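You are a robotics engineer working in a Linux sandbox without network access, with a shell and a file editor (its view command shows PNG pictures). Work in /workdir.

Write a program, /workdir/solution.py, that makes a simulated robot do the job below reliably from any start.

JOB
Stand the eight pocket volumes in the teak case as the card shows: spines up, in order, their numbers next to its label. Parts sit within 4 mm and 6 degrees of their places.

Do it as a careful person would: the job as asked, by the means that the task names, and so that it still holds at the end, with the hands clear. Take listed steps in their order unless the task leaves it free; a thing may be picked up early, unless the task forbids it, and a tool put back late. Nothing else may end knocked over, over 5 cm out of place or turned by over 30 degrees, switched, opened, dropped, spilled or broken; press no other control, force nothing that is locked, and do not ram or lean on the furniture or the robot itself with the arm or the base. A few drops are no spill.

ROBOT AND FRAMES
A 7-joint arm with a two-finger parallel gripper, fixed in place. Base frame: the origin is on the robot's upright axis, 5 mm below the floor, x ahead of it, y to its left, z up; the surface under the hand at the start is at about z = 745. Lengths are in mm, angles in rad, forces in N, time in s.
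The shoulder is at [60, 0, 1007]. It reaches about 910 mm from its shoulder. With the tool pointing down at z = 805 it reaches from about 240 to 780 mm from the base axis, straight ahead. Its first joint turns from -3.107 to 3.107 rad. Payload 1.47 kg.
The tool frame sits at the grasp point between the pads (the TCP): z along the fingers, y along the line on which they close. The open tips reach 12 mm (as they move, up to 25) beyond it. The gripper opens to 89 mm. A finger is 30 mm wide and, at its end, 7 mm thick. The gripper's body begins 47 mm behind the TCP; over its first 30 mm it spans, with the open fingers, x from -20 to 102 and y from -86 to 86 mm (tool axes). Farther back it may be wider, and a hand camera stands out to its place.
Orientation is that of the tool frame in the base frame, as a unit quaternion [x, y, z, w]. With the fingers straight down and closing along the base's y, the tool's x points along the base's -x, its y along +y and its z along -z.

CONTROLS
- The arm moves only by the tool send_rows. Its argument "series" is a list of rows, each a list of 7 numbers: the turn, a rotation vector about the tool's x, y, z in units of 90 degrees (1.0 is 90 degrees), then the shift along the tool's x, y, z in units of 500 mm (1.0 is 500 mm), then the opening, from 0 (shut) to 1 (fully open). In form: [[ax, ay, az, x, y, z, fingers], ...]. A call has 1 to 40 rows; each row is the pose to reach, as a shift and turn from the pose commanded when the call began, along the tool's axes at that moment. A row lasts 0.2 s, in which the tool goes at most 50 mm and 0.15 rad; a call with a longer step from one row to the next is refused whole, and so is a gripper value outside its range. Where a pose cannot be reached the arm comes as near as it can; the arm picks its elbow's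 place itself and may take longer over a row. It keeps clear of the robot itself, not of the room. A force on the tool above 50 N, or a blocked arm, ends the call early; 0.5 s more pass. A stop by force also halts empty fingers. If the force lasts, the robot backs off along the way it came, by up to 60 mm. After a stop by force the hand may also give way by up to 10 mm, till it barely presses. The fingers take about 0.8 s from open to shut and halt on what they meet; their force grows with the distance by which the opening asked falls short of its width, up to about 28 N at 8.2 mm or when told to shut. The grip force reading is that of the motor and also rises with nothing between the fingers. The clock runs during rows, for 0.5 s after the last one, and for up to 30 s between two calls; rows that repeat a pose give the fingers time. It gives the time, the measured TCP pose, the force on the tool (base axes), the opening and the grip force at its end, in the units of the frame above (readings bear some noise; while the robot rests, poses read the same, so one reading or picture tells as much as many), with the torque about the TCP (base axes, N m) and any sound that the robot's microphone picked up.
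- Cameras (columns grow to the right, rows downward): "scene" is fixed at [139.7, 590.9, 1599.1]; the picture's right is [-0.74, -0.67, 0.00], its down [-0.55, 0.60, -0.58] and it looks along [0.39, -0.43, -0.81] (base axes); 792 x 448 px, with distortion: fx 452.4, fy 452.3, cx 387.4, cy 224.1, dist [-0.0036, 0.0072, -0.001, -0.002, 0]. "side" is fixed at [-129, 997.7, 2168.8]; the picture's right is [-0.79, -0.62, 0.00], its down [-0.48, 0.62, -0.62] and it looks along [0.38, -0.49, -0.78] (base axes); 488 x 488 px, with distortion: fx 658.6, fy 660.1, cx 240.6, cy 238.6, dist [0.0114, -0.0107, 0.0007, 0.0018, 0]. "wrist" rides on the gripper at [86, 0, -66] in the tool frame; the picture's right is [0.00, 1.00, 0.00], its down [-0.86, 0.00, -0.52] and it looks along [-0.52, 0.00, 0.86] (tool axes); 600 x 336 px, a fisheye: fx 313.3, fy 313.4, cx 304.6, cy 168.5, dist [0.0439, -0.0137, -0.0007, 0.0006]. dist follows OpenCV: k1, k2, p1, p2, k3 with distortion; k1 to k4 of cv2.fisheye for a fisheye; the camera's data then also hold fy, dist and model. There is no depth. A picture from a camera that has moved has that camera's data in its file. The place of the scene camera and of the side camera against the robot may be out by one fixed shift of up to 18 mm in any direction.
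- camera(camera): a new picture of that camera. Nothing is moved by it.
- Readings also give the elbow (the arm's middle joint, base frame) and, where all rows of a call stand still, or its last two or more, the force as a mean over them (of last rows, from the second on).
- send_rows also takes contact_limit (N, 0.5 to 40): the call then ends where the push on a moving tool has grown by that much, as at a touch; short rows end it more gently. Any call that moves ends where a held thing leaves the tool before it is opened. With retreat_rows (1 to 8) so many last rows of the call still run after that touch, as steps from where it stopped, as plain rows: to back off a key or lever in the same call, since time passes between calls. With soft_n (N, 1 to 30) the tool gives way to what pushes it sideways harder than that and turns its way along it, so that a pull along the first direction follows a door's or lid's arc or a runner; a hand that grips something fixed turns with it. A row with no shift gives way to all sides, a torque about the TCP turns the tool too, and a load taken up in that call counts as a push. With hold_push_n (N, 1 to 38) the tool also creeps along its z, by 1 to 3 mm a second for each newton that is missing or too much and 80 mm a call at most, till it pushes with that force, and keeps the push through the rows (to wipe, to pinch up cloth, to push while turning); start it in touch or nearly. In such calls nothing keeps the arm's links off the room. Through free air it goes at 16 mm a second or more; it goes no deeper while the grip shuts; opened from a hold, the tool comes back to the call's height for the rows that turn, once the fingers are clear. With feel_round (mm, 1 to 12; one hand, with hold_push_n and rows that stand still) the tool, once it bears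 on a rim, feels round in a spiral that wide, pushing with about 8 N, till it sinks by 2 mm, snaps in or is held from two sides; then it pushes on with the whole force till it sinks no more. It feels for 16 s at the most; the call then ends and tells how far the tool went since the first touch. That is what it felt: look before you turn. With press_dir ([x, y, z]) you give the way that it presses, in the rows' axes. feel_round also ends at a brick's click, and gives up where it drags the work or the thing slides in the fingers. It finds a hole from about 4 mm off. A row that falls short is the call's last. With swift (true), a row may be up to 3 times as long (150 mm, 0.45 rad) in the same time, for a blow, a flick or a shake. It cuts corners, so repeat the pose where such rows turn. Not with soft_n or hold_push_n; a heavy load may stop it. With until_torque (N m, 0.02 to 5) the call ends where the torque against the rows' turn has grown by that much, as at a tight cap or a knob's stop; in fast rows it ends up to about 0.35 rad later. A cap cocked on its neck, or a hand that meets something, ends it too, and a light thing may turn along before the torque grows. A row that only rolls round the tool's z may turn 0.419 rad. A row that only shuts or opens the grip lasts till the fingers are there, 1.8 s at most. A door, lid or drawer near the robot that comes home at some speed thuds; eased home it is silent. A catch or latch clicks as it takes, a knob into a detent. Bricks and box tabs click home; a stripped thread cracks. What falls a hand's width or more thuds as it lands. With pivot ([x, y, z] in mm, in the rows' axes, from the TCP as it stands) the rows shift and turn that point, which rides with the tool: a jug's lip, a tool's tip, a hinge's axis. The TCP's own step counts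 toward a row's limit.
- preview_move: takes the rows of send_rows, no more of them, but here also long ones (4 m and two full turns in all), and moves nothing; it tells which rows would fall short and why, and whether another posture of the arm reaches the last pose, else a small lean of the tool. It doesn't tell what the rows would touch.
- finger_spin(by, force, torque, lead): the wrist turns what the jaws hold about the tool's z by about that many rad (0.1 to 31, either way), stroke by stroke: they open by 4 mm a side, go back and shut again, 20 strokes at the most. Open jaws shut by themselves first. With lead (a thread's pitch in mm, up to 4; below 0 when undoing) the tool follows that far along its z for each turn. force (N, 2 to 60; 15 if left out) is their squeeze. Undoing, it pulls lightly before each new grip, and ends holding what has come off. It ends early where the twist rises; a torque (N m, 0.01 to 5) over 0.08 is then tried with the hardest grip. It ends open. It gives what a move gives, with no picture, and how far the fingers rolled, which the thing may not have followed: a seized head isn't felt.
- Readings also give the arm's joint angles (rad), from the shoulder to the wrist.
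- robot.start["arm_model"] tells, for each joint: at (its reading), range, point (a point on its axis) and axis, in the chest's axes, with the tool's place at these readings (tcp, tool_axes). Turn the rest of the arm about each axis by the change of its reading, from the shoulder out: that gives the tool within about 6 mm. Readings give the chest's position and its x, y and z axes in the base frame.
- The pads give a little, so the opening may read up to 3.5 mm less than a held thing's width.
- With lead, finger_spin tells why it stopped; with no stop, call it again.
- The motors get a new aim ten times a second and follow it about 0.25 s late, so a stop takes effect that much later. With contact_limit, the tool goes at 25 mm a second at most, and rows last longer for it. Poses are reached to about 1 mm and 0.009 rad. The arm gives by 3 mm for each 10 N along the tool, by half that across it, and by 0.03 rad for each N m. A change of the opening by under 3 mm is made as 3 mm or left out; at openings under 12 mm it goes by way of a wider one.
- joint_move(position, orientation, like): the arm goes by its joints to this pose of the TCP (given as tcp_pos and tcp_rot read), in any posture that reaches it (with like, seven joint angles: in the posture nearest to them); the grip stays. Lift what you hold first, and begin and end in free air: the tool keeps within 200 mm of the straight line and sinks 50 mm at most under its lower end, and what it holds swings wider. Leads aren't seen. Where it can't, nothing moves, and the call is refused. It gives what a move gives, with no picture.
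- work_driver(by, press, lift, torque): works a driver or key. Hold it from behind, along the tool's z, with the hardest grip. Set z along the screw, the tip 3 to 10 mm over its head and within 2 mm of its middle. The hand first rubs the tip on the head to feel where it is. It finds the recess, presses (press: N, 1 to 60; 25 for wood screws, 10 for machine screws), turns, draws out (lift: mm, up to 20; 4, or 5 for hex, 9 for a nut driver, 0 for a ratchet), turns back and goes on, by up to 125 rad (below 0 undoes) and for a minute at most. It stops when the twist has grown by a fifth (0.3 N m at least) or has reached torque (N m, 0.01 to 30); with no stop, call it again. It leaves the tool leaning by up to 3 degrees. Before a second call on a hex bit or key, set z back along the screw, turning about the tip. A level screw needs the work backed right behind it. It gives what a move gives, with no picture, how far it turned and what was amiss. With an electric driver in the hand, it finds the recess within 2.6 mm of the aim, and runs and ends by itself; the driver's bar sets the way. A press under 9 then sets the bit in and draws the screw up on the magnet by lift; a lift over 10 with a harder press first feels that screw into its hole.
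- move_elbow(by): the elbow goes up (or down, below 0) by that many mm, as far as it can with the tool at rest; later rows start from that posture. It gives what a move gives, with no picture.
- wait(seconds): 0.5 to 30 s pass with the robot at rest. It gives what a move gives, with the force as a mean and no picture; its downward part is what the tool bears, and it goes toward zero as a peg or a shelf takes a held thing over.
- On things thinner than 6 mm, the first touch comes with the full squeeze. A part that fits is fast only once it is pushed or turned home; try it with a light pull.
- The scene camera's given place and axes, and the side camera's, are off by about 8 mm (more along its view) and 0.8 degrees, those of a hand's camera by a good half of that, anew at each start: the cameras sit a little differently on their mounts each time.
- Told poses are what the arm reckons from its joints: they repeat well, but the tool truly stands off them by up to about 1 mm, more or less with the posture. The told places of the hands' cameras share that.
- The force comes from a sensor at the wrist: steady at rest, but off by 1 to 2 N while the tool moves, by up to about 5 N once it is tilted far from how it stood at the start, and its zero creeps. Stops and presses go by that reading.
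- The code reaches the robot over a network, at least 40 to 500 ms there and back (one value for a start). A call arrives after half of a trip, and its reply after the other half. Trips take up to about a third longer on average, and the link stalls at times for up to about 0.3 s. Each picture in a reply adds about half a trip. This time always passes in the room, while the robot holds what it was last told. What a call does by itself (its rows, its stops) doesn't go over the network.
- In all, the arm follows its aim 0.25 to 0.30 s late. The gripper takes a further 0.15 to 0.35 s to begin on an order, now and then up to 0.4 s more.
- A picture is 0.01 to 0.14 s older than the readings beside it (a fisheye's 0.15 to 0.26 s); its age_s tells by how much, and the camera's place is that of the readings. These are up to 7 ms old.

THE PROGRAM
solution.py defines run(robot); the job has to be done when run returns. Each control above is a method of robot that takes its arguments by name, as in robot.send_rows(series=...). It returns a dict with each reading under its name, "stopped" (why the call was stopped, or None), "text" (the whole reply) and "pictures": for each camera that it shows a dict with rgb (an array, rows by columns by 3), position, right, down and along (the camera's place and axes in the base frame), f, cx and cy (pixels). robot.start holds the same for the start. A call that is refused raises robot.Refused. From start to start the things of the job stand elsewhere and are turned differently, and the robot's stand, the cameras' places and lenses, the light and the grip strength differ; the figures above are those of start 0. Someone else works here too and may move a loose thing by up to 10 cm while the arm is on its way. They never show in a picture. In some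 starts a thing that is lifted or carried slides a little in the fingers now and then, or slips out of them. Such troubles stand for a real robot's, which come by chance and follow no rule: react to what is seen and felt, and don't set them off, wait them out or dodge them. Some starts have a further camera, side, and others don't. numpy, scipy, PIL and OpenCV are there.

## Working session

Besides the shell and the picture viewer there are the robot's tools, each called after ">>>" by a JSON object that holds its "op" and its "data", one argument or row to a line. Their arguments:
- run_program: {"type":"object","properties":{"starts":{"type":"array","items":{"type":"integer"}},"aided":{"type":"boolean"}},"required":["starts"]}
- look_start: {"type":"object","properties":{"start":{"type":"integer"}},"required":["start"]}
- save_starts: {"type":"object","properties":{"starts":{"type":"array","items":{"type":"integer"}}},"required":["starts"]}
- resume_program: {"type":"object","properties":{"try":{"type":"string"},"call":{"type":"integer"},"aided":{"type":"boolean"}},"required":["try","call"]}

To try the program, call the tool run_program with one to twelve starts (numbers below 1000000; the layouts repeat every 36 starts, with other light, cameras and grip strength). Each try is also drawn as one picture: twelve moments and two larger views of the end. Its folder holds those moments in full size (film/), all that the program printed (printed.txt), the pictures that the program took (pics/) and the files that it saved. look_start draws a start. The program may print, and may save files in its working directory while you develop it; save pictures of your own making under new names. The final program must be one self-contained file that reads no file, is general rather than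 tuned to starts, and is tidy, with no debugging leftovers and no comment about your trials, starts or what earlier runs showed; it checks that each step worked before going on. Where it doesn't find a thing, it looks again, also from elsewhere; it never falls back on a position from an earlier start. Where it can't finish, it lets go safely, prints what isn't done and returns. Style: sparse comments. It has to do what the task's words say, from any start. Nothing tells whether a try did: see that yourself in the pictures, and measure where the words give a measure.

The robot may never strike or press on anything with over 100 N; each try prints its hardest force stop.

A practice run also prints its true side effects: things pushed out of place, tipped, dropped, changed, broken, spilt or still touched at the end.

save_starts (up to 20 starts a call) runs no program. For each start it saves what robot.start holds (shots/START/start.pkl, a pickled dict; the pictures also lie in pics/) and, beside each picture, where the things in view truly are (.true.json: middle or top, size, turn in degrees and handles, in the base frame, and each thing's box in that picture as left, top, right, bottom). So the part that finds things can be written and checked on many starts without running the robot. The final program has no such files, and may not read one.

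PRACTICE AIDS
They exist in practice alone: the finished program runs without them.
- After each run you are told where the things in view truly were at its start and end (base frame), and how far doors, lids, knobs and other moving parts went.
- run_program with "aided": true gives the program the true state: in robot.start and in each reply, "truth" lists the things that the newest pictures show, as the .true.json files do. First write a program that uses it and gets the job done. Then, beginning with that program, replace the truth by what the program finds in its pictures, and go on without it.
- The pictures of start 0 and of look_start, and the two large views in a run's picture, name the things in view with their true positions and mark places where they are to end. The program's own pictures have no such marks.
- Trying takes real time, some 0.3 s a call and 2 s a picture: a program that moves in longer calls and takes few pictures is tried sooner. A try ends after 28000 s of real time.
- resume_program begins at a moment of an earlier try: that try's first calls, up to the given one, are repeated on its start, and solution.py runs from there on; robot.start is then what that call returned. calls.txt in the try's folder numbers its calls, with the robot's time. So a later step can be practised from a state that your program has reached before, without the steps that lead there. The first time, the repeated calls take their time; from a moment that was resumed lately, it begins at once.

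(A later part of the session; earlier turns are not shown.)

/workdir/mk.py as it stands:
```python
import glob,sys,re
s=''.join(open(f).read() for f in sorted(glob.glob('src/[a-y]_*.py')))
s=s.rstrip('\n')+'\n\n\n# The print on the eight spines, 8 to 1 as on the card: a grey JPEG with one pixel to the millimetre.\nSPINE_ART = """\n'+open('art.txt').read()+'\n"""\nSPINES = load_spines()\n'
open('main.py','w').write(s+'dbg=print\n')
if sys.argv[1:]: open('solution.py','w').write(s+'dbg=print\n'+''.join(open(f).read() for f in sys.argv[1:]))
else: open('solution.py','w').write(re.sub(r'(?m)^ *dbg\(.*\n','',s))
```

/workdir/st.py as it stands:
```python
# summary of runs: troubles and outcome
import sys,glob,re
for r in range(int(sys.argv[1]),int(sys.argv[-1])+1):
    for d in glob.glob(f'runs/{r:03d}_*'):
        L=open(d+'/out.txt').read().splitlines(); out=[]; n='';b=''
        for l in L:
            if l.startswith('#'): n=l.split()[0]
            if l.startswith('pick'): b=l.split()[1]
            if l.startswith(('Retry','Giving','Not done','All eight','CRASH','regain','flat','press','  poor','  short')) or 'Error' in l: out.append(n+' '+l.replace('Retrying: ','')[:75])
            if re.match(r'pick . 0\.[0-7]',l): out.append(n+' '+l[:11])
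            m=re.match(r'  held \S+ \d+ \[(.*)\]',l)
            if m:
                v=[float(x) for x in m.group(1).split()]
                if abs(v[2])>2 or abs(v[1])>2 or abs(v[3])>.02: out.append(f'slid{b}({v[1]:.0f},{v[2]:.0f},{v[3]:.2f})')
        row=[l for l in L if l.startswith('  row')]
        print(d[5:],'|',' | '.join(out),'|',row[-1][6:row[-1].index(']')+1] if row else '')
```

>>> {"op": "run_program", "data": {
  "starts": [28,29,31,32,33,35,36,37,38,39,40,41]
}}

```text
start 28: the program ran to its end; ended at 438 s after 177 calls; force stops 0; side effects: none; picture: runs/035_start28/film.png
truly, at the start (base frame, mm): teak book case middle [196.0, 471.0, 782.0], turned -3.0 degrees; pocket volume middle [-175.0, 603.0, 794.0], turned 12.0 degrees; pocket volume middle [-7.0, 687.0, 804.0], turned 148.0 degrees; pocket volume middle [39.0, 658.0, 804.0], turned -32.0 degrees; pocket volume middle [85.0, 630.0, 804.0], turned -32.0 degrees; pocket volume middle [339.0, 341.0, 804.0], turned -19.0 degrees; pocket volume middle [390.0, 324.0, 804.0], turned 161.0 degrees; pocket volume middle [441.0, 306.0, 804.0], turned -19.0 degrees; pocket volume middle [492.0, 288.0, 804.0], turned -19.0 degrees; sorting stand middle [416.0, 315.0, 761.0], turned -19.0 degrees; new cover middle [695.0, 143.0, 748.0], turned -35.0 degrees
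truly, at the end (base frame, mm): teak book case middle [196.0, 471.0, 782.0], turned -3.0 degrees; pocket volume middle [231.0, 470.0, 806.0], turned -3.0 degrees; pocket volume middle [142.0, 475.0, 806.0], turned -3.0 degrees; pocket volume middle [276.0, 467.0, 806.0], turned -3.0 degrees; pocket volume middle [165.0, 474.0, 806.0], turned -3.0 degrees; pocket volume middle [187.0, 472.0, 806.0], turned -3.0 degrees; pocket volume middle [254.0, 469.0, 806.0], turned -3.0 degrees; pocket volume middle [119.0, 475.0, 806.0], turned -3.0 degrees; pocket volume middle [207.0, 472.0, 806.0], turned -3.0 degrees; sorting stand middle [16.0, 672.0, 761.0], turned -32.0 degrees; picture card middle [401.0, 727.0, 875.0], turned -38.0 degrees; sorting stand middle [416.0, 315.0, 761.0], turned -19.0 degrees

start 29: the program ran to its end; ended at 355 s after 166 calls; force stops 0; side effects: none; picture: runs/035_start29/film.png
truly, at the start (base frame, mm): teak book case middle [348.0, 479.0, 787.0], turned -133.0 degrees; pocket volume middle [67.0, 639.0, 808.0], turned -25.0 degrees; pocket volume middle [116.0, 616.0, 808.0], turned 155.0 degrees; pocket volume middle [165.0, 593.0, 808.0], turned -25.0 degrees; pocket volume middle [213.0, 571.0, 808.0], turned -25.0 degrees; pocket volume middle [545.0, 365.0, 808.0], turned -70.0 degrees; pocket volume middle [564.0, 315.0, 808.0], turned 110.0 degrees; pocket volume middle [582.0, 264.0, 808.0], turned -70.0 degrees; pocket volume middle [601.0, 213.0, 808.0], turned -70.0 degrees; sorting stand middle [140.0, 605.0, 766.0], turned -25.0 degrees
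truly, at the end (base frame, mm): teak book case middle [348.0, 479.0, 787.0], turned -134.0 degrees; pocket volume middle [327.0, 457.0, 810.0], turned -134.0 degrees; pocket volume middle [389.0, 521.0, 810.0], turned -134.0 degrees; pocket volume middle [293.0, 423.0, 810.0], turned -133.0 degrees; pocket volume middle [373.0, 505.0, 810.0], turned -134.0 degrees; pocket volume middle [358.0, 488.0, 810.0], turned -134.0 degrees; pocket volume middle [311.0, 440.0, 810.0], turned -134.0 degrees; pocket volume middle [404.0, 537.0, 810.0], turned -134.0 degrees; pocket volume middle [344.0, 474.0, 810.0], turned -134.0 degrees; sorting stand middle [140.0, 605.0, 766.0], turned -25.0 degrees; sorting stand middle [573.0, 289.0, 766.0], turned -70.0 degrees; picture card middle [545.0, 685.0, 879.0], turned -47.0 degrees

start 31: the program ran to its end; ended at 385 s after 176 calls; force stops 0; side effects: none; picture: runs/035_start31/film.png
truly, at the start (base frame, mm): teak book case middle [402.0, 373.0, 780.0], turned -44.0 degrees; pocket volume middle [263.0, 666.0, 791.0], turned -114.0 degrees; pocket volume middle [125.0, 533.0, 802.0], turned 114.0 degrees; pocket volume middle [147.0, 484.0, 802.0], turned -66.0 degrees; pocket volume middle [168.0, 434.0, 801.0], turned -66.0 degrees; pocket volume middle [462.0, 199.0, 802.0], turned -67.0 degrees; pocket volume middle [484.0, 150.0, 802.0], turned 113.0 degrees; pocket volume middle [505.0, 100.0, 802.0], turned -67.0 degrees; pocket volume middle [527.0, 51.0, 802.0], turned -67.0 degrees; sorting stand middle [136.0, 509.0, 759.0], turned -66.0 degrees; picture card middle [638.0, 562.0, 873.0], turned -53.0 degrees
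truly, at the end (base frame, mm): teak book case middle [402.0, 373.0, 780.0], turned -44.0 degrees; pocket volume middle [425.0, 351.0, 803.0], turned -44.0 degrees; pocket volume middle [361.0, 414.0, 804.0], turned -44.0 degrees; pocket volume middle [457.0, 317.0, 804.0], turned -44.0 degrees; pocket volume middle [377.0, 398.0, 803.0], turned -44.0 degrees; pocket volume middle [392.0, 382.0, 804.0], turned -44.0 degrees; pocket volume middle [441.0, 335.0, 804.0], turned -44.0 degrees; pocket volume middle [345.0, 429.0, 804.0], turned -44.0 degrees; pocket volume middle [406.0, 367.0, 804.0], turned -44.0 degrees; picture card middle [638.0, 562.0, 873.0], turned -53.0 degrees; sorting stand middle [495.0, 125.0, 759.0], turned -67.0 degrees

start 32: the program ran to its end; ended at 402 s after 182 calls; force stops 0; side effects: none; picture: runs/035_start32/film.png
truly, at the start (base frame, mm): teak book case middle [363.0, 497.0, 774.0], turned -147.0 degrees; pocket volume middle [147.0, 702.0, 795.0], turned -57.0 degrees; pocket volume middle [177.0, 657.0, 795.0], turned 123.0 degrees; pocket volume middle [206.0, 611.0, 795.0], turned -57.0 degrees; pocket volume middle [236.0, 566.0, 795.0], turned -57.0 degrees; pocket volume middle [404.0, 311.0, 795.0], turned -39.0 degrees; pocket volume middle [446.0, 277.0, 795.0], turned 141.0 degrees; pocket volume middle [488.0, 243.0, 795.0], turned -39.0 degrees; pocket volume middle [530.0, 209.0, 795.0], turned -39.0 degrees; sorting stand middle [192.0, 634.0, 753.0], turned -57.0 degrees; sorting stand middle [467.0, 260.0, 753.0], turned -39.0 degrees; picture card middle [602.0, 576.0, 866.0], turned -49.0 degrees
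truly, at the end (base frame, mm): teak book case middle [363.0, 497.0, 774.0], turned -147.0 degrees; pocket volume middle [337.0, 480.0, 797.0], turned -147.0 degrees; pocket volume middle [412.0, 528.0, 797.0], turned -147.0 degrees; pocket volume middle [297.0, 455.0, 797.0], turned -147.0 degrees; pocket volume middle [392.0, 517.0, 797.0], turned -147.0 degrees; pocket volume middle [374.0, 504.0, 797.0], turned -147.0 degrees; pocket volume middle [317.0, 467.0, 797.0], turned -147.0 degrees; pocket volume middle [430.0, 541.0, 797.0], turned -147.0 degrees; pocket volume middle [357.0, 493.0, 797.0], turned -147.0 degrees; sorting stand middle [467.0, 260.0, 753.0], turned -39.0 degrees; sorting stand middle [192.0, 634.0, 753.0], turned -57.0 degrees; picture card middle [602.0, 576.0, 866.0], turned -49.0 degrees

start 33: the program ran to its end; ended at 366 s after 168 calls; force stops 0; side effects: none; picture: runs/035_start33/film.png
truly, at the start (base frame, mm): teak book case middle [387.0, 415.0, 784.0], turned 27.0 degrees; pocket volume middle [163.0, 660.0, 805.0], turned -43.0 degrees; pocket volume middle [202.0, 623.0, 806.0], turned 137.0 degrees; pocket volume middle [242.0, 586.0, 805.0], turned -43.0 degrees; pocket volume middle [281.0, 549.0, 805.0], turned -43.0 degrees; pocket volume middle [435.0, 209.0, 806.0], turned -57.0 degrees; pocket volume middle [464.0, 163.0, 806.0], turned 123.0 degrees; pocket volume middle [493.0, 118.0, 805.0], turned -57.0 degrees; pocket volume middle [522.0, 72.0, 805.0], turned -57.0 degrees; sorting stand middle [222.0, 604.0, 763.0], turned -43.0 degrees; picture card middle [578.0, 611.0, 877.0], turned -52.0 degrees
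truly, at the end (base frame, mm): teak book case middle [387.0, 415.0, 784.0], turned 27.0 degrees; pocket volume middle [418.0, 430.0, 807.0], turned 27.0 degrees; pocket volume middle [338.0, 390.0, 808.0], turned 27.0 degrees; pocket volume middle [459.0, 449.0, 807.0], turned 27.0 degrees; pocket volume middle [359.0, 400.0, 807.0], turned 27.0 degrees; pocket volume middle [379.0, 409.0, 808.0], turned 27.0 degrees; pocket volume middle [439.0, 440.0, 808.0], turned 27.0 degrees; pocket volume middle [317.0, 381.0, 807.0], turned 26.0 degrees; pocket volume middle [396.0, 421.0, 808.0], turned 27.0 degrees; sorting stand middle [222.0, 604.0, 763.0], turned -43.0 degrees; picture card middle [578.0, 611.0, 877.0], turned -52.0 degrees; sorting stand middle [478.0, 140.0, 763.0], turned -57.0 degrees

start 35: the program ran to its end; ended at 408 s after 168 calls; force stops 0; side effects: none; picture: runs/035_start35/film.png
truly, at the start (base frame, mm): teak book case middle [279.0, 501.0, 783.0], turned -125.0 degrees; pocket volume middle [-43.0, 682.0, 795.0], turned -61.0 degrees; pocket volume middle [94.0, 658.0, 805.0], turned 141.0 degrees; pocket volume middle [136.0, 624.0, 805.0], turned -39.0 degrees; pocket volume middle [177.0, 590.0, 805.0], turned -39.0 degrees; pocket volume middle [474.0, 351.0, 805.0], turned -16.0 degrees; pocket volume middle [526.0, 337.0, 805.0], turned 164.0 degrees; pocket volume middle [578.0, 322.0, 805.0], turned -16.0 degrees; pocket volume middle [630.0, 308.0, 805.0], turned -16.0 degrees; sorting stand middle [552.0, 329.0, 762.0], turned -16.0 degrees
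truly, at the end (base frame, mm): teak book case middle [279.0, 501.0, 783.0], turned -125.0 degrees; pocket volume middle [261.0, 475.0, 807.0], turned -125.0 degrees; pocket volume middle [311.0, 549.0, 807.0], turned -125.0 degrees; pocket volume middle [233.0, 436.0, 807.0], turned -125.0 degrees; pocket volume middle [298.0, 531.0, 807.0], turned -125.0 degrees; pocket volume middle [286.0, 512.0, 807.0], turned -125.0 degrees; pocket volume middle [249.0, 456.0, 807.0], turned -125.0 degrees; pocket volume middle [324.0, 567.0, 807.0], turned -125.0 degrees; pocket volume middle [275.0, 495.0, 807.0], turned -125.0 degrees; sorting stand middle [115.0, 641.0, 762.0], turned -39.0 degrees; sorting stand middle [552.0, 329.0, 762.0], turned -16.0 degrees; picture card middle [425.0, 735.0, 876.0], turned -46.0 degrees

start 36: the program ran to its end; ended at 415 s after 180 calls; force stops 0; side effects: none; picture: runs/035_start36/film.png
truly, at the start (base frame, mm): teak book case middle [465.0, 142.0, 785.0], turned 19.0 degrees; pocket volume middle [364.0, 451.0, 807.0], turned -85.0 degrees; pocket volume middle [369.0, 398.0, 807.0], turned 95.0 degrees; pocket volume middle [373.0, 344.0, 807.0], turned -85.0 degrees; pocket volume middle [378.0, 290.0, 807.0], turned -85.0 degrees; pocket volume middle [587.0, -25.0, 807.0], turned -85.0 degrees; pocket volume middle [591.0, -79.0, 807.0], turned 95.0 degrees; pocket volume middle [595.0, -133.0, 807.0], turned -85.0 degrees; pocket volume middle [600.0, -187.0, 807.0], turned -85.0 degrees; sorting stand middle [371.0, 371.0, 764.0], turned -85.0 degrees
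truly, at the end (base frame, mm): teak book case middle [465.0, 142.0, 785.0], turned 19.0 degrees; pocket volume middle [498.0, 153.0, 809.0], turned 19.0 degrees; pocket volume middle [413.0, 124.0, 809.0], turned 19.0 degrees; pocket volume middle [540.0, 169.0, 809.0], turned 19.0 degrees; pocket volume middle [435.0, 132.0, 809.0], turned 19.0 degrees; pocket volume middle [456.0, 138.0, 809.0], turned 19.0 degrees; pocket volume middle [519.0, 161.0, 809.0], turned 19.0 degrees; pocket volume middle [391.0, 116.0, 809.0], turned 19.0 degrees; pocket volume middle [475.0, 145.0, 809.0], turned 19.0 degrees; sorting stand middle [371.0, 371.0, 764.0], turned -85.0 degrees; sorting stand middle [593.0, -106.0, 764.0], turned -85.0 degrees; picture card middle [744.0, 319.0, 878.0], turned -89.0 degrees

start 37: the program ran to its end; ended at 487 s after 182 calls; force stops 0; side effects: none; picture: runs/035_start37/film.png
truly, at the start (base frame, mm): teak book case middle [403.0, 50.0, 780.0], turned -9.0 degrees; pocket volume middle [570.0, 372.0, 802.0], turned -125.0 degrees; pocket volume middle [540.0, 328.0, 802.0], turned 55.0 degrees; pocket volume middle [509.0, 284.0, 802.0], turned -125.0 degrees; pocket volume middle [478.0, 239.0, 802.0], turned -125.0 degrees; pocket volume middle [551.0, -116.0, 802.0], turned -78.0 degrees; pocket volume middle [562.0, -169.0, 802.0], turned 102.0 degrees; pocket volume middle [574.0, -221.0, 802.0], turned -78.0 degrees; pocket volume middle [585.0, -274.0, 802.0], turned -78.0 degrees; sorting stand middle [524.0, 306.0, 759.0], turned -125.0 degrees; sorting stand middle [568.0, -195.0, 759.0], turned -78.0 degrees; picture card middle [811.0, 4.0, 873.0], turned -84.0 degrees
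truly, at the end (base frame, mm): teak book case middle [404.0, 50.0, 780.0], turned -9.0 degrees; pocket volume middle [438.0, 46.0, 804.0], turned -9.0 degrees; pocket volume middle [350.0, 61.0, 804.0], turned -9.0 degrees; pocket volume middle [482.0, 38.0, 804.0], turned -9.0 degrees; pocket volume middle [372.0, 57.0, 804.0], turned -9.0 degrees; pocket volume middle [394.0, 52.0, 804.0], turned -9.0 degrees; pocket volume middle [460.0, 41.0, 804.0], turned -9.0 degrees; pocket volume middle [325.0, 63.0, 804.0], turned -9.0 degrees; pocket volume middle [414.0, 50.0, 804.0], turned -9.0 degrees; sorting stand middle [524.0, 306.0, 759.0], turned -125.0 degrees; sorting stand middle [568.0, -195.0, 759.0], turned -78.0 degrees

start 38: the program ran to its end; ended at 438 s after 190 calls; force stops 0; side effects: none; picture: runs/035_start38/film.png
truly, at the start (base frame, mm): teak book case middle [410.0, 283.0, 774.0], turned -147.0 degrees; pocket volume middle [302.0, 585.0, 796.0], turned -68.0 degrees; pocket volume middle [322.0, 536.0, 796.0], turned 112.0 degrees; pocket volume middle [343.0, 486.0, 796.0], turned -68.0 degrees; pocket volume middle [364.0, 436.0, 796.0], turned -68.0 degrees; pocket volume middle [494.0, 115.0, 796.0], turned -39.0 degrees; pocket volume middle [536.0, 80.0, 796.0], turned 141.0 degrees; pocket volume middle [578.0, 46.0, 796.0], turned -39.0 degrees; pocket volume middle [620.0, 12.0, 796.0], turned -39.0 degrees; sorting stand middle [333.0, 511.0, 753.0], turned -68.0 degrees
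truly, at the end (base frame, mm): teak book case middle [410.0, 282.0, 774.0], turned -147.0 degrees; pocket volume middle [383.0, 266.0, 798.0], turned -147.0 degrees; pocket volume middle [458.0, 315.0, 798.0], turned -147.0 degrees; pocket volume middle [344.0, 241.0, 798.0], turned -147.0 degrees; pocket volume middle [439.0, 303.0, 798.0], turned -147.0 degrees; pocket volume middle [421.0, 290.0, 798.0], turned -147.0 degrees; pocket volume middle [365.0, 252.0, 798.0], turned -147.0 degrees; pocket volume middle [477.0, 326.0, 798.0], turned -147.0 degrees; pocket volume middle [404.0, 279.0, 798.0], turned -147.0 degrees; sorting stand middle [557.0, 63.0, 753.0], turned -39.0 degrees; sorting stand middle [333.0, 511.0, 753.0], turned -68.0 degrees; picture card middle [704.0, 366.0, 867.0], turned -58.0 degrees

start 39: the program ran to its end; ended at 477 s after 196 calls; force stops 0; side effects: none; picture: runs/035_start39/film.png
truly, at the start (base frame, mm): teak book case middle [460.0, 263.0, 787.0], turned -94.0 degrees; pocket volume middle [511.0, 615.0, 799.0], turned 50.0 degrees; pocket volume middle [366.0, 545.0, 809.0], turned 86.0 degrees; pocket volume middle [362.0, 491.0, 809.0], turned -94.0 degrees; pocket volume middle [358.0, 437.0, 809.0], turned -94.0 degrees; pocket volume middle [618.0, 107.0, 809.0], turned -100.0 degrees; pocket volume middle [608.0, 54.0, 809.0], turned 80.0 degrees; pocket volume middle [598.0, 0.0, 809.0], turned -100.0 degrees; pocket volume middle [589.0, -53.0, 809.0], turned -100.0 degrees; sorting stand middle [603.0, 27.0, 766.0], turned -100.0 degrees
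truly, at the end (base frame, mm): teak book case middle [460.0, 263.0, 787.0], turned -94.0 degrees; pocket volume middle [458.0, 232.0, 811.0], turned -94.0 degrees; pocket volume middle [465.0, 321.0, 811.0], turned -94.0 degrees; pocket volume middle [454.0, 186.0, 811.0], turned -95.0 degrees; pocket volume middle [464.0, 298.0, 811.0], turned -94.0 degrees; pocket volume middle [462.0, 276.0, 811.0], turned -94.0 degrees; pocket volume middle [457.0, 209.0, 811.0], turned -94.0 degrees; pocket volume middle [467.0, 343.0, 811.0], turned -94.0 degrees; pocket volume middle [460.0, 256.0, 811.0], turned -94.0 degrees; sorting stand middle [603.0, 27.0, 766.0], turned -100.0 degrees; picture card middle [793.0, 328.0, 880.0], turned -77.0 degrees; sorting stand middle [364.0, 518.0, 766.0], turned -94.0 degrees

start 40: the program ran to its end; ended at 419 s after 185 calls; force stops 0; side effects: none; picture: runs/035_start40/film.png
truly, at the start (base frame, mm): teak book case middle [464.0, 65.0, 771.0], turned 11.0 degrees; pocket volume middle [407.0, 489.0, 783.0], turned 116.0 degrees; pocket volume middle [494.0, 376.0, 793.0], turned 93.0 degrees; pocket volume middle [497.0, 322.0, 793.0], turned -87.0 degrees; pocket volume middle [499.0, 268.0, 793.0], turned -87.0 degrees; pocket volume middle [401.0, -97.0, 793.0], turned -81.0 degrees; pocket volume middle [410.0, -150.0, 793.0], turned 99.0 degrees; pocket volume middle [419.0, -203.0, 793.0], turned -81.0 degrees; pocket volume middle [428.0, -257.0, 793.0], turned -81.0 degrees; sorting stand middle [415.0, -177.0, 750.0], turned -81.0 degrees; new cover middle [426.0, -486.0, 737.0], turned -96.0 degrees; thumb nut middle [607.0, -480.0, 738.0], turned -93.0 degrees; thumb nut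 middle [603.0, -550.0, 738.0], turned -93.0 degrees
truly, at the end (base frame, mm): teak book case middle [464.0, 65.0, 771.0], turned 11.0 degrees; pocket volume middle [498.0, 71.0, 795.0], turned 11.0 degrees; pocket volume middle [410.0, 54.0, 795.0], turned 11.0 degrees; pocket volume middle [542.0, 81.0, 795.0], turned 11.0 degrees; pocket volume middle [432.0, 59.0, 795.0], turned 11.0 degrees; pocket volume middle [454.0, 64.0, 795.0], turned 11.0 degrees; pocket volume middle [520.0, 76.0, 795.0], turned 11.0 degrees; pocket volume middle [388.0, 48.0, 795.0], turned 11.0 degrees; pocket volume middle [474.0, 67.0, 795.0], turned 11.0 degrees; sorting stand middle [415.0, -177.0, 750.0], turned -81.0 degrees; sorting stand middle [496.0, 349.0, 750.0], turned -87.0 degrees; picture card middle [786.0, 30.0, 864.0], turned -87.0 degrees

start 41: the program ran to its end; ended at 387 s after 172 calls; force stops 0; side effects: none; picture: runs/035_start41/film.png
truly, at the start (base frame, mm): teak book case middle [211.0, 443.0, 774.0], turned 49.0 degrees; pocket volume middle [-70.0, 602.0, 785.0], turned -158.0 degrees; pocket volume middle [51.0, 709.0, 796.0], turned 142.0 degrees; pocket volume middle [94.0, 676.0, 795.0], turned -38.0 degrees; pocket volume middle [137.0, 644.0, 795.0], turned -38.0 degrees; pocket volume middle [386.0, 401.0, 796.0], turned -35.0 degrees; pocket volume middle [430.0, 370.0, 796.0], turned 145.0 degrees; pocket volume middle [474.0, 339.0, 795.0], turned -35.0 degrees; pocket volume middle [519.0, 309.0, 795.0], turned -35.0 degrees; sorting stand middle [73.0, 693.0, 753.0], turned -38.0 degrees; sorting stand middle [452.0, 355.0, 753.0], turned -35.0 degrees
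truly, at the end (base frame, mm): teak book case middle [211.0, 444.0, 774.0], turned 49.0 degrees; pocket volume middle [233.0, 470.0, 797.0], turned 49.0 degrees; pocket volume middle [175.0, 402.0, 798.0], turned 49.0 degrees; pocket volume middle [263.0, 504.0, 797.0], turned 49.0 degrees; pocket volume middle [190.0, 420.0, 797.0], turned 49.0 degrees; pocket volume middle [204.0, 436.0, 798.0], turned 49.0 degrees; pocket volume middle [249.0, 487.0, 798.0], turned 49.0 degrees; pocket volume middle [160.0, 384.0, 797.0], turned 49.0 degrees; pocket volume middle [217.0, 452.0, 798.0], turned 49.0 degrees; sorting stand middle [73.0, 693.0, 753.0], turned -38.0 degrees; sorting stand middle [452.0, 355.0, 753.0], turned -35.0 degrees
```

```bash
cd /workdir && python3 st.py 35
```

```text
035_start41 | #172 All eight volumes stand in the case. | [0.0, -0.1, -0.3, -0.4, 0.1, 0.1, -0.1, -1.4]
035_start28 | slid3(0,-3,-0.00) | slid7(-1,-7,-0.00) | #177 All eight volumes stand in the case. | [-0.2, -0.3, -0.4, -0.2, 0.2, 0.1, 0.0, -1.0]
035_start35 | #168 All eight volumes stand in the case. | [1.7, -0.2, 0.6, 0.2, 0.7, 0.5, 0.5, 3.3]
035_start29 | #166 All eight volumes stand in the case. | [0.5, -0.1, 0.1, -0.3, 0.0, -0.0, -0.1, 2.3]
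035_start37 | #182 All eight volumes stand in the case. | [0.0, -0.4, -0.2, -0.1, 0.2, 0.2, 0.1, -2.7]
035_start40 | #185 All eight volumes stand in the case. | [-0.5, -0.6, -0.4, -0.6, -0.3, -0.3, -0.4, -1.6]
035_start32 | slid8(1,-6,0.00) | slid7(0,-7,0.01) | slid6(1,-5,-0.00) | #82 volume 5 did not come up | slid3(0,-7,-0.01) | #182 All eight volumes stand in the case. | [0.5, 0.1, -0.1, -0.3, 0.0, 0.0, -0.0, 2.2]
035_start31 | slid8(1,-5,0.00) | slid3(0,-4,0.00) | slid1(-1,-4,0.00) | #176 All eight volumes stand in the case. | [-0.8, -0.3, 0.1, -0.1, -0.0, -0.1, -0.1, 1.8]
035_start38 | slid5(-0,-6,-0.00) | slid2(0,-8,-0.01) | #166 volume 1 did not come up | #190 All eight volumes stand in the case. | [0.9, 0.0, 0.5, 0.1, 0.4, 0.3, 0.3, 2.1]
035_start33 | #168 All eight volumes stand in the case. | [-0.5, -0.9, -0.8, -0.7, -0.2, -0.4, -0.5, -1.7]
035_start39 | #44 volume 7 did not come up | #56 volume 7 did not come up | slid5(-0,0,0.15) | slid5(-0,0,-0.15) | slid5(-0,0,0.30) | slid5(1,-19,0.00) | #130   short 5.8 | #196 All eight volumes stand in the case. | [-0.4, -0.2, 0.4, 0.5, 0.5, 0.5, 0.5, 2.4]
035_start36 | slid1(0,-3,0.00) | #42 volume 2 did not come up | slid5(1,-5,0.00) | slid8(0,-3,-0.00) | #180 All eight volumes stand in the case. | [-0.2, -0.2, -0.0, -0.2, 0.3, 0.2, 0.1, -2.0]
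```

```bash
cd /workdir && python3 mk.py && wc -l solution.py && cat src/a_head.py src/c_arm.py
```

```text
1387 solution.py
"""Stand the eight pocket volumes in the teak case: spines up, in order, numbers next to the label.

Poses are 4x4 matrices in the base frame, in mm. A volume's frame sits on the middle of its spine: x across it,
y away from the number, z out of the spine. The case's frame sits in the middle of its rim: x from volume 8
to volume 1, y away from the label, z up.
"""
import base64
import contextlib
import itertools
import time

import cv2
import numpy as np
from scipy.spatial.transform import Rotation

THICK = {8: 23, 7: 21, 6: 25, 5: 19, 4: 22, 3: 26, 2: 20, 1: 24}
LENGTH, HEIGHT, CROWN = 150, 105.7, 2.6
INNER, WALL, RIM, FLOOR = np.array([91.5, 76.5]), 12.0, 80.0, 12.0
STAND_FLOOR = 10.0
TABLE_GUESS = 742.0
FULL_OPEN = 89.0
LENS = np.array([86.15, 0.0, -66.55])
LENS_TILT = 0.543
UP = np.array([0.0, 0.0, 1.0])


class Trouble(Exception):
    """A step did not work; the job looks again and retries."""


class Hopeless(Exception):
    """The job cannot be finished."""


def pose(position=(0, 0, 0), rotvec=(0, 0, 0)):
    T = np.eye(4)
    T[:3, :3] = cv2.Rodrigues(np.array(rotvec, float))[0]
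    T[:3, 3] = position
    return T


def shift(x=0.0, y=0.0, z=0.0):
    return pose((x, y, z))


def turn(x=0.0, y=0.0, z=0.0):
    return pose(rotvec=(x, y, z))


def nudge(six):
    return pose(six[:3], six[3:])


def as_six(T):
    return np.r_[T[:3, 3], Rotation.from_matrix(T[:3, :3]).as_rotvec()]


MOUNT = pose(LENS, (0, -LENS_TILT, 0)) @ turn(z=np.pi / 2)
inv = np.linalg.inv
norm = np.linalg.norm


def unit(v):
    return v / (norm(v, axis=-1, keepdims=True) + 1e-12)


def apply(T, points):
    return np.asarray(points, float) @ T[:3, :3].T + T[:3, 3]


def heading(T):
    return np.arctan2(T[1, 0] - T[0, 1], T[0, 0] + T[1, 1])


def levelled(T):
    return pose(T[:3, 3], (0, 0, heading(T)))


def grid(xs, ys):
    x, y = np.meshgrid(xs, ys)
    return np.stack([x, y, np.zeros_like(x)], -1).astype(float)


def centred(count, step):
    return (np.arange(count) - (count - 1) / 2) * step


def peak_offset(a, b, c):
    return float(np.clip((a - c) / (2 * min(a - 2 * b + c, -1e-9)), -1, 1))


def tip_reach(opening):
    """How far the finger tips stand beyond the TCP; they swing on 55 mm links."""
    return np.sqrt(55.0 ** 2 - (opening / 2 - 8.5) ** 2) - 29.8


def book_box(n, T, margin=0.0):
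    half = np.array([THICK[n] / 2, LENGTH / 2, HEIGHT / 2])
    return T @ shift(z=-HEIGHT / 2), half + margin


def finger_boxes(tool, opening, margin):
    tip = tip_reach(opening)
    parts = ((3.5, 10, (15, 3.5, 10)), (7, 40, (16, 7, 22)), (20, 62, (20, 18, 18)))
    return [(tool @ shift(0, side * (opening / 2 + out), tip - back), np.array(half) + margin)
            for side in (-1, 1) for out, back, half in parts]


def solve(residuals, size, rounds):
    """Robust Gauss-Newton; residuals(x) gives the pixel errors and the prior errors."""
    x = np.zeros(size)
    for k in range(rounds):
        pixel, prior = residuals(x)
        scale = max(0.5, 2 * np.percentile(np.abs(pixel), max(50, 100 - 20 * k)))
        weight = np.r_[2.5 / np.sqrt(1 + (pixel / scale) ** 2), np.ones(len(prior))]
        now = np.r_[pixel, prior]
        slope = np.array([np.concatenate(residuals(x + 1e-5 * e)) - now for e in np.eye(size)]).T / 1e-5
        x = x - np.linalg.lstsq(slope * weight[:, None], now * weight, rcond=None)[0]
    return x


class Chain:
    """The arm's kinematics."""

    def __init__(self, start):
        model = start["arm_model"]
        chest = pose(start["chest position"])
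        chest[:3, :3] = np.array(start["chest axes"]).T
        tool = pose(model["tcp"], Rotation.from_matrix(np.array(model["tool_axes"]).T).as_rotvec())
        self.zero = np.array(model["at"])
        self.low, self.high = np.array(model["range"]).T
        self.points = apply(chest, model["point"])
        self.axes = unit(np.array(model["axis"]) @ chest[:3, :3].T)
        self.tool = chest @ tool
        self.shoulder = self.points[1]
        self.span = norm(self.points[3] - self.shoulder) + norm(self.points[5] - self.points[3])
        wrist = apply(inv(self.tool), self.points[5])
        self.wrist_back, self.wrist_aside = -wrist[2], norm(wrist[:2])

    def forward(self, q):
        T, points, axes = np.eye(4), [], []
        for point, axis, angle in zip(self.points, self.axes, q - self.zero):
            points.append(apply(T, point))
            axes.append(T[:3, :3] @ axis)
            T = T @ pose(rotvec=axis * angle)
            T[:3, 3] = points[-1] - T[:3, :3] @ point
        return T @ self.tool, np.array(points), np.array(axes)

    def jacobian(self, q, T):
        """How frame T moves with the joints, in its own axes."""
        _, points, axes = self.forward(q)
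        return np.r_[T[:3, :3].T @ np.cross(axes, T[:3, 3] - points).T, T[:3, :3].T @ axes.T]

    def bearing(self, point):
        return np.arctan2(point[1] - self.shoulder[1], point[0] - self.shoulder[0])

    def radius(self, point):
        return norm(point[:2] - self.shoulder[:2])

    def slack(self, T):
        """The stretch that the arm has left at this tool pose."""
        x, y, z = apply(inv(T), self.shoulder)
        return self.span - np.hypot(np.hypot(x, y) - self.wrist_aside, z + self.wrist_back)

    def posture(self, T):
        """Joint angles for T with the elbow up and the joints off their stops, or None."""
        if self.slack(T) < 0.5:
            return None
        q = np.array([self.bearing(apply(T, (0, 0, -self.wrist_back))), 0.4, 0, 1.5, 0, 1.24, 0])
        rest = inv(self.forward(q)[0]) @ T
        q[6] = heading(rest)
        scale = np.array([1, 1, 1, 300, 300, 300]) / 300
        low, high = self.low + 0.1, self.high - 0.15
        low[3] = 0.42
        for step in range(70):
            now = self.forward(q)[0]
            error = as_six(inv(now) @ T) * scale
            excess = np.clip(q, low, high) - q
            rows = np.r_[self.jacobian(q, now) * scale[:, None], np.diag(0.05 * (excess != 0)), 0.002 * np.eye(7)[2:3]]
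            change = np.linalg.lstsq(rows, np.r_[error, 0.05 * excess, -0.002 * q[2]], rcond=None)[0]
            q = q + change * min(1.0, (0.3 if step < 25 else 0.03) / (np.abs(change).max() + 1e-9))
            if np.abs(change).max() < 1e-3:
                break
        good = norm(error) < 3e-3 and np.all(q > self.low) and np.all(q < self.high)
        return q if good else None


class Arm:
    """Moves by absolute tool poses and takes wrist pictures. hand is the held volume's pose in the tool's frame."""

    def __init__(self, robot):
        self.robot = robot
        self.chain = Chain(robot.start)
        self.calibration = np.zeros(13)
        self.reply = robot.start
        self.pose = self.measured()
        self.opening = self.width
        self.held, self.hand = None, None

    @property
    def width(self):
        return self.reply["grip_width"]

    @property
    def joints(self):
        return np.array(self.reply["joint angles"])

    @property
    def force(self):
        return np.array(self.reply["ft_force"])

    def gripping(self):
        return self.held is not None and abs(self.width - THICK[self.held]) < 6

    def measured(self):
        return pose(self.reply["tcp_pos"], Rotation.from_quat(self.reply["tcp_rot"]).as_rotvec())

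    def drift(self):
        """What turns a pose in the calibrated pictures into the pose to command, in the present posture."""
        T = self.measured()
        return self.pose @ inv(T @ nudge(self.chain.jacobian(self.joints, T) @ self.calibration[6:]))

    def arrived(self, reply, goal):
        self.reply = reply
        miss = as_six(inv(goal) @ self.measured())
        there = not reply["stopped"] and norm(miss[:3]) < 12 and norm(miss[3:]) < 0.08
        self.pose = goal if there else self.measured()
        return there

    def move(self, *goals, opening=None, step=25.0, hold=0, **options):
        """Straight lines through the goals; opening may be one value or one for each goal."""
        openings = np.broadcast_to(self.opening if opening is None else opening, len(goals))
        path, last = [], self.pose
        for goal, width in zip(goals, openings):
            six = as_six(inv(last) @ goal)
            count = int(max(norm(six[:3]) / step, norm(six[3:]) / min(0.13, step / 150)) + 1)
            path += [(last @ nudge(six * (k + 1) / count), width) for k in range(count)]
            last = goal
        path += path[-1:] * hold
        for first in range(0, len(path), 40):
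            part = path[first:first + 40]
            rows = []
            for T, width in part:
                six = as_six(inv(self.pose) @ T)
                rows.append(np.r_[six[3:] / (np.pi / 2), six[:3] / 500, np.clip(width / FULL_OPEN, 0, 1)].tolist())
            reply = self.robot.send_rows(series=rows, **options)
            self.opening = float(part[-1][1])
            if not self.arrived(reply, part[-1][0]):
                return False
        return True

    def press(self, step, force, way=-UP):
        """Shifts the tool by step while it pushes with this force."""
        self.move(pose(step) @ self.pose, step=2, hold=4, hold_push_n=float(force),
                  press_dir=(unit(way) @ self.pose[:3, :3]).tolist())
        self.pose = self.measured()
        if self.reply["stopped"]:
            raise Trouble(f"a push failed ({self.reply['stopped']})")

    def let_up(self, aside=0):
        self.move(pose(20 * UP + aside) @ self.pose, step=4)
        self.pose = self.measured()

    def fingers(self, opening, hold=1):
        return self.move(self.pose, opening=opening, hold=hold)

    def rise(self, height, **options):
        return self.move(self.in_reach(shift(z=height) @ self.pose), **options)

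    def in_reach(self, T, pivot=None, spare=6.0):
        """T, leaned away from the robot about the pivot just as far as it takes to be reached."""
        pivot = T[:3, 3] if pivot is None else pivot
        axis = unit(np.cross(pivot - self.chain.shoulder, UP))
        for angle in np.arange(0, 0.9, 0.01):
            leaned = pose(pivot, axis * angle) @ pose(-pivot) @ T
            if self.chain.slack(leaned) >= spare:
                return leaned
        raise Trouble("out of reach")

    def travel(self, goal):
        """Goes through free air by the joints, or in rows along the same path where it would sag or is refused."""
        q = self.chain.posture(goal)
        if q is None:
            raise Trouble("no posture for a pose")
        floor = min(goal[2, 3], self.pose[2, 3])
        count = int(np.abs(q - self.joints).max() / 0.25) + 2
        path = [self.chain.forward(joints)[0] for joints in np.linspace(self.joints, q, count + 1)[1:-1]]
        there = None
        if min(T[2, 3] for T in path) > floor - 6:
            with contextlib.suppress(self.robot.Refused):
                turned = Rotation.from_matrix(goal[:3, :3]).as_quat().tolist()
                reply = self.robot.joint_move(position=goal[:3, 3].tolist(), orientation=turned, like=q.tolist())
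                there = self.arrived(reply, goal)
        if there is None:
            there = self.move(*(self.in_reach(shift(z=max(0, floor - T[2, 3])) @ T) for T in path), goal, step=40)
        if not there:
            raise Trouble(f"stopped on the way ({self.reply['stopped']})")

    def look(self):
        time.sleep(0.4)
        picture = self.robot.camera(camera="wrist")["pictures"]["wrist"]
        view = View(picture, self.chain, self.joints, self.width, self.calibration)
        if self.gripping():
            view.screens.append(book_box(self.held, view.tool @ self.hand, 1.5))
        return view

    def view_pose(self, target, distance, swing=0.0, slant=0.0):
        """A tool pose whose camera faces the target, from above or slanted over the fingers."""
        lens = pose(target) @ turn(z=self.chain.bearing(target) + swing) @ turn(x=np.pi) @ turn(y=-slant)
        return self.in_reach(lens @ shift(z=-distance) @ turn(y=LENS_TILT) @ pose(-LENS), np.array(target), 15)

    def look_at(self, target, distance, swing=0.0, slant=0.0):
        self.travel(self.view_pose(target, distance, swing, slant))
        if self.width < FULL_OPEN - 3 and not self.held:
            self.fingers(FULL_OPEN, 0)
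        return self.look()
```

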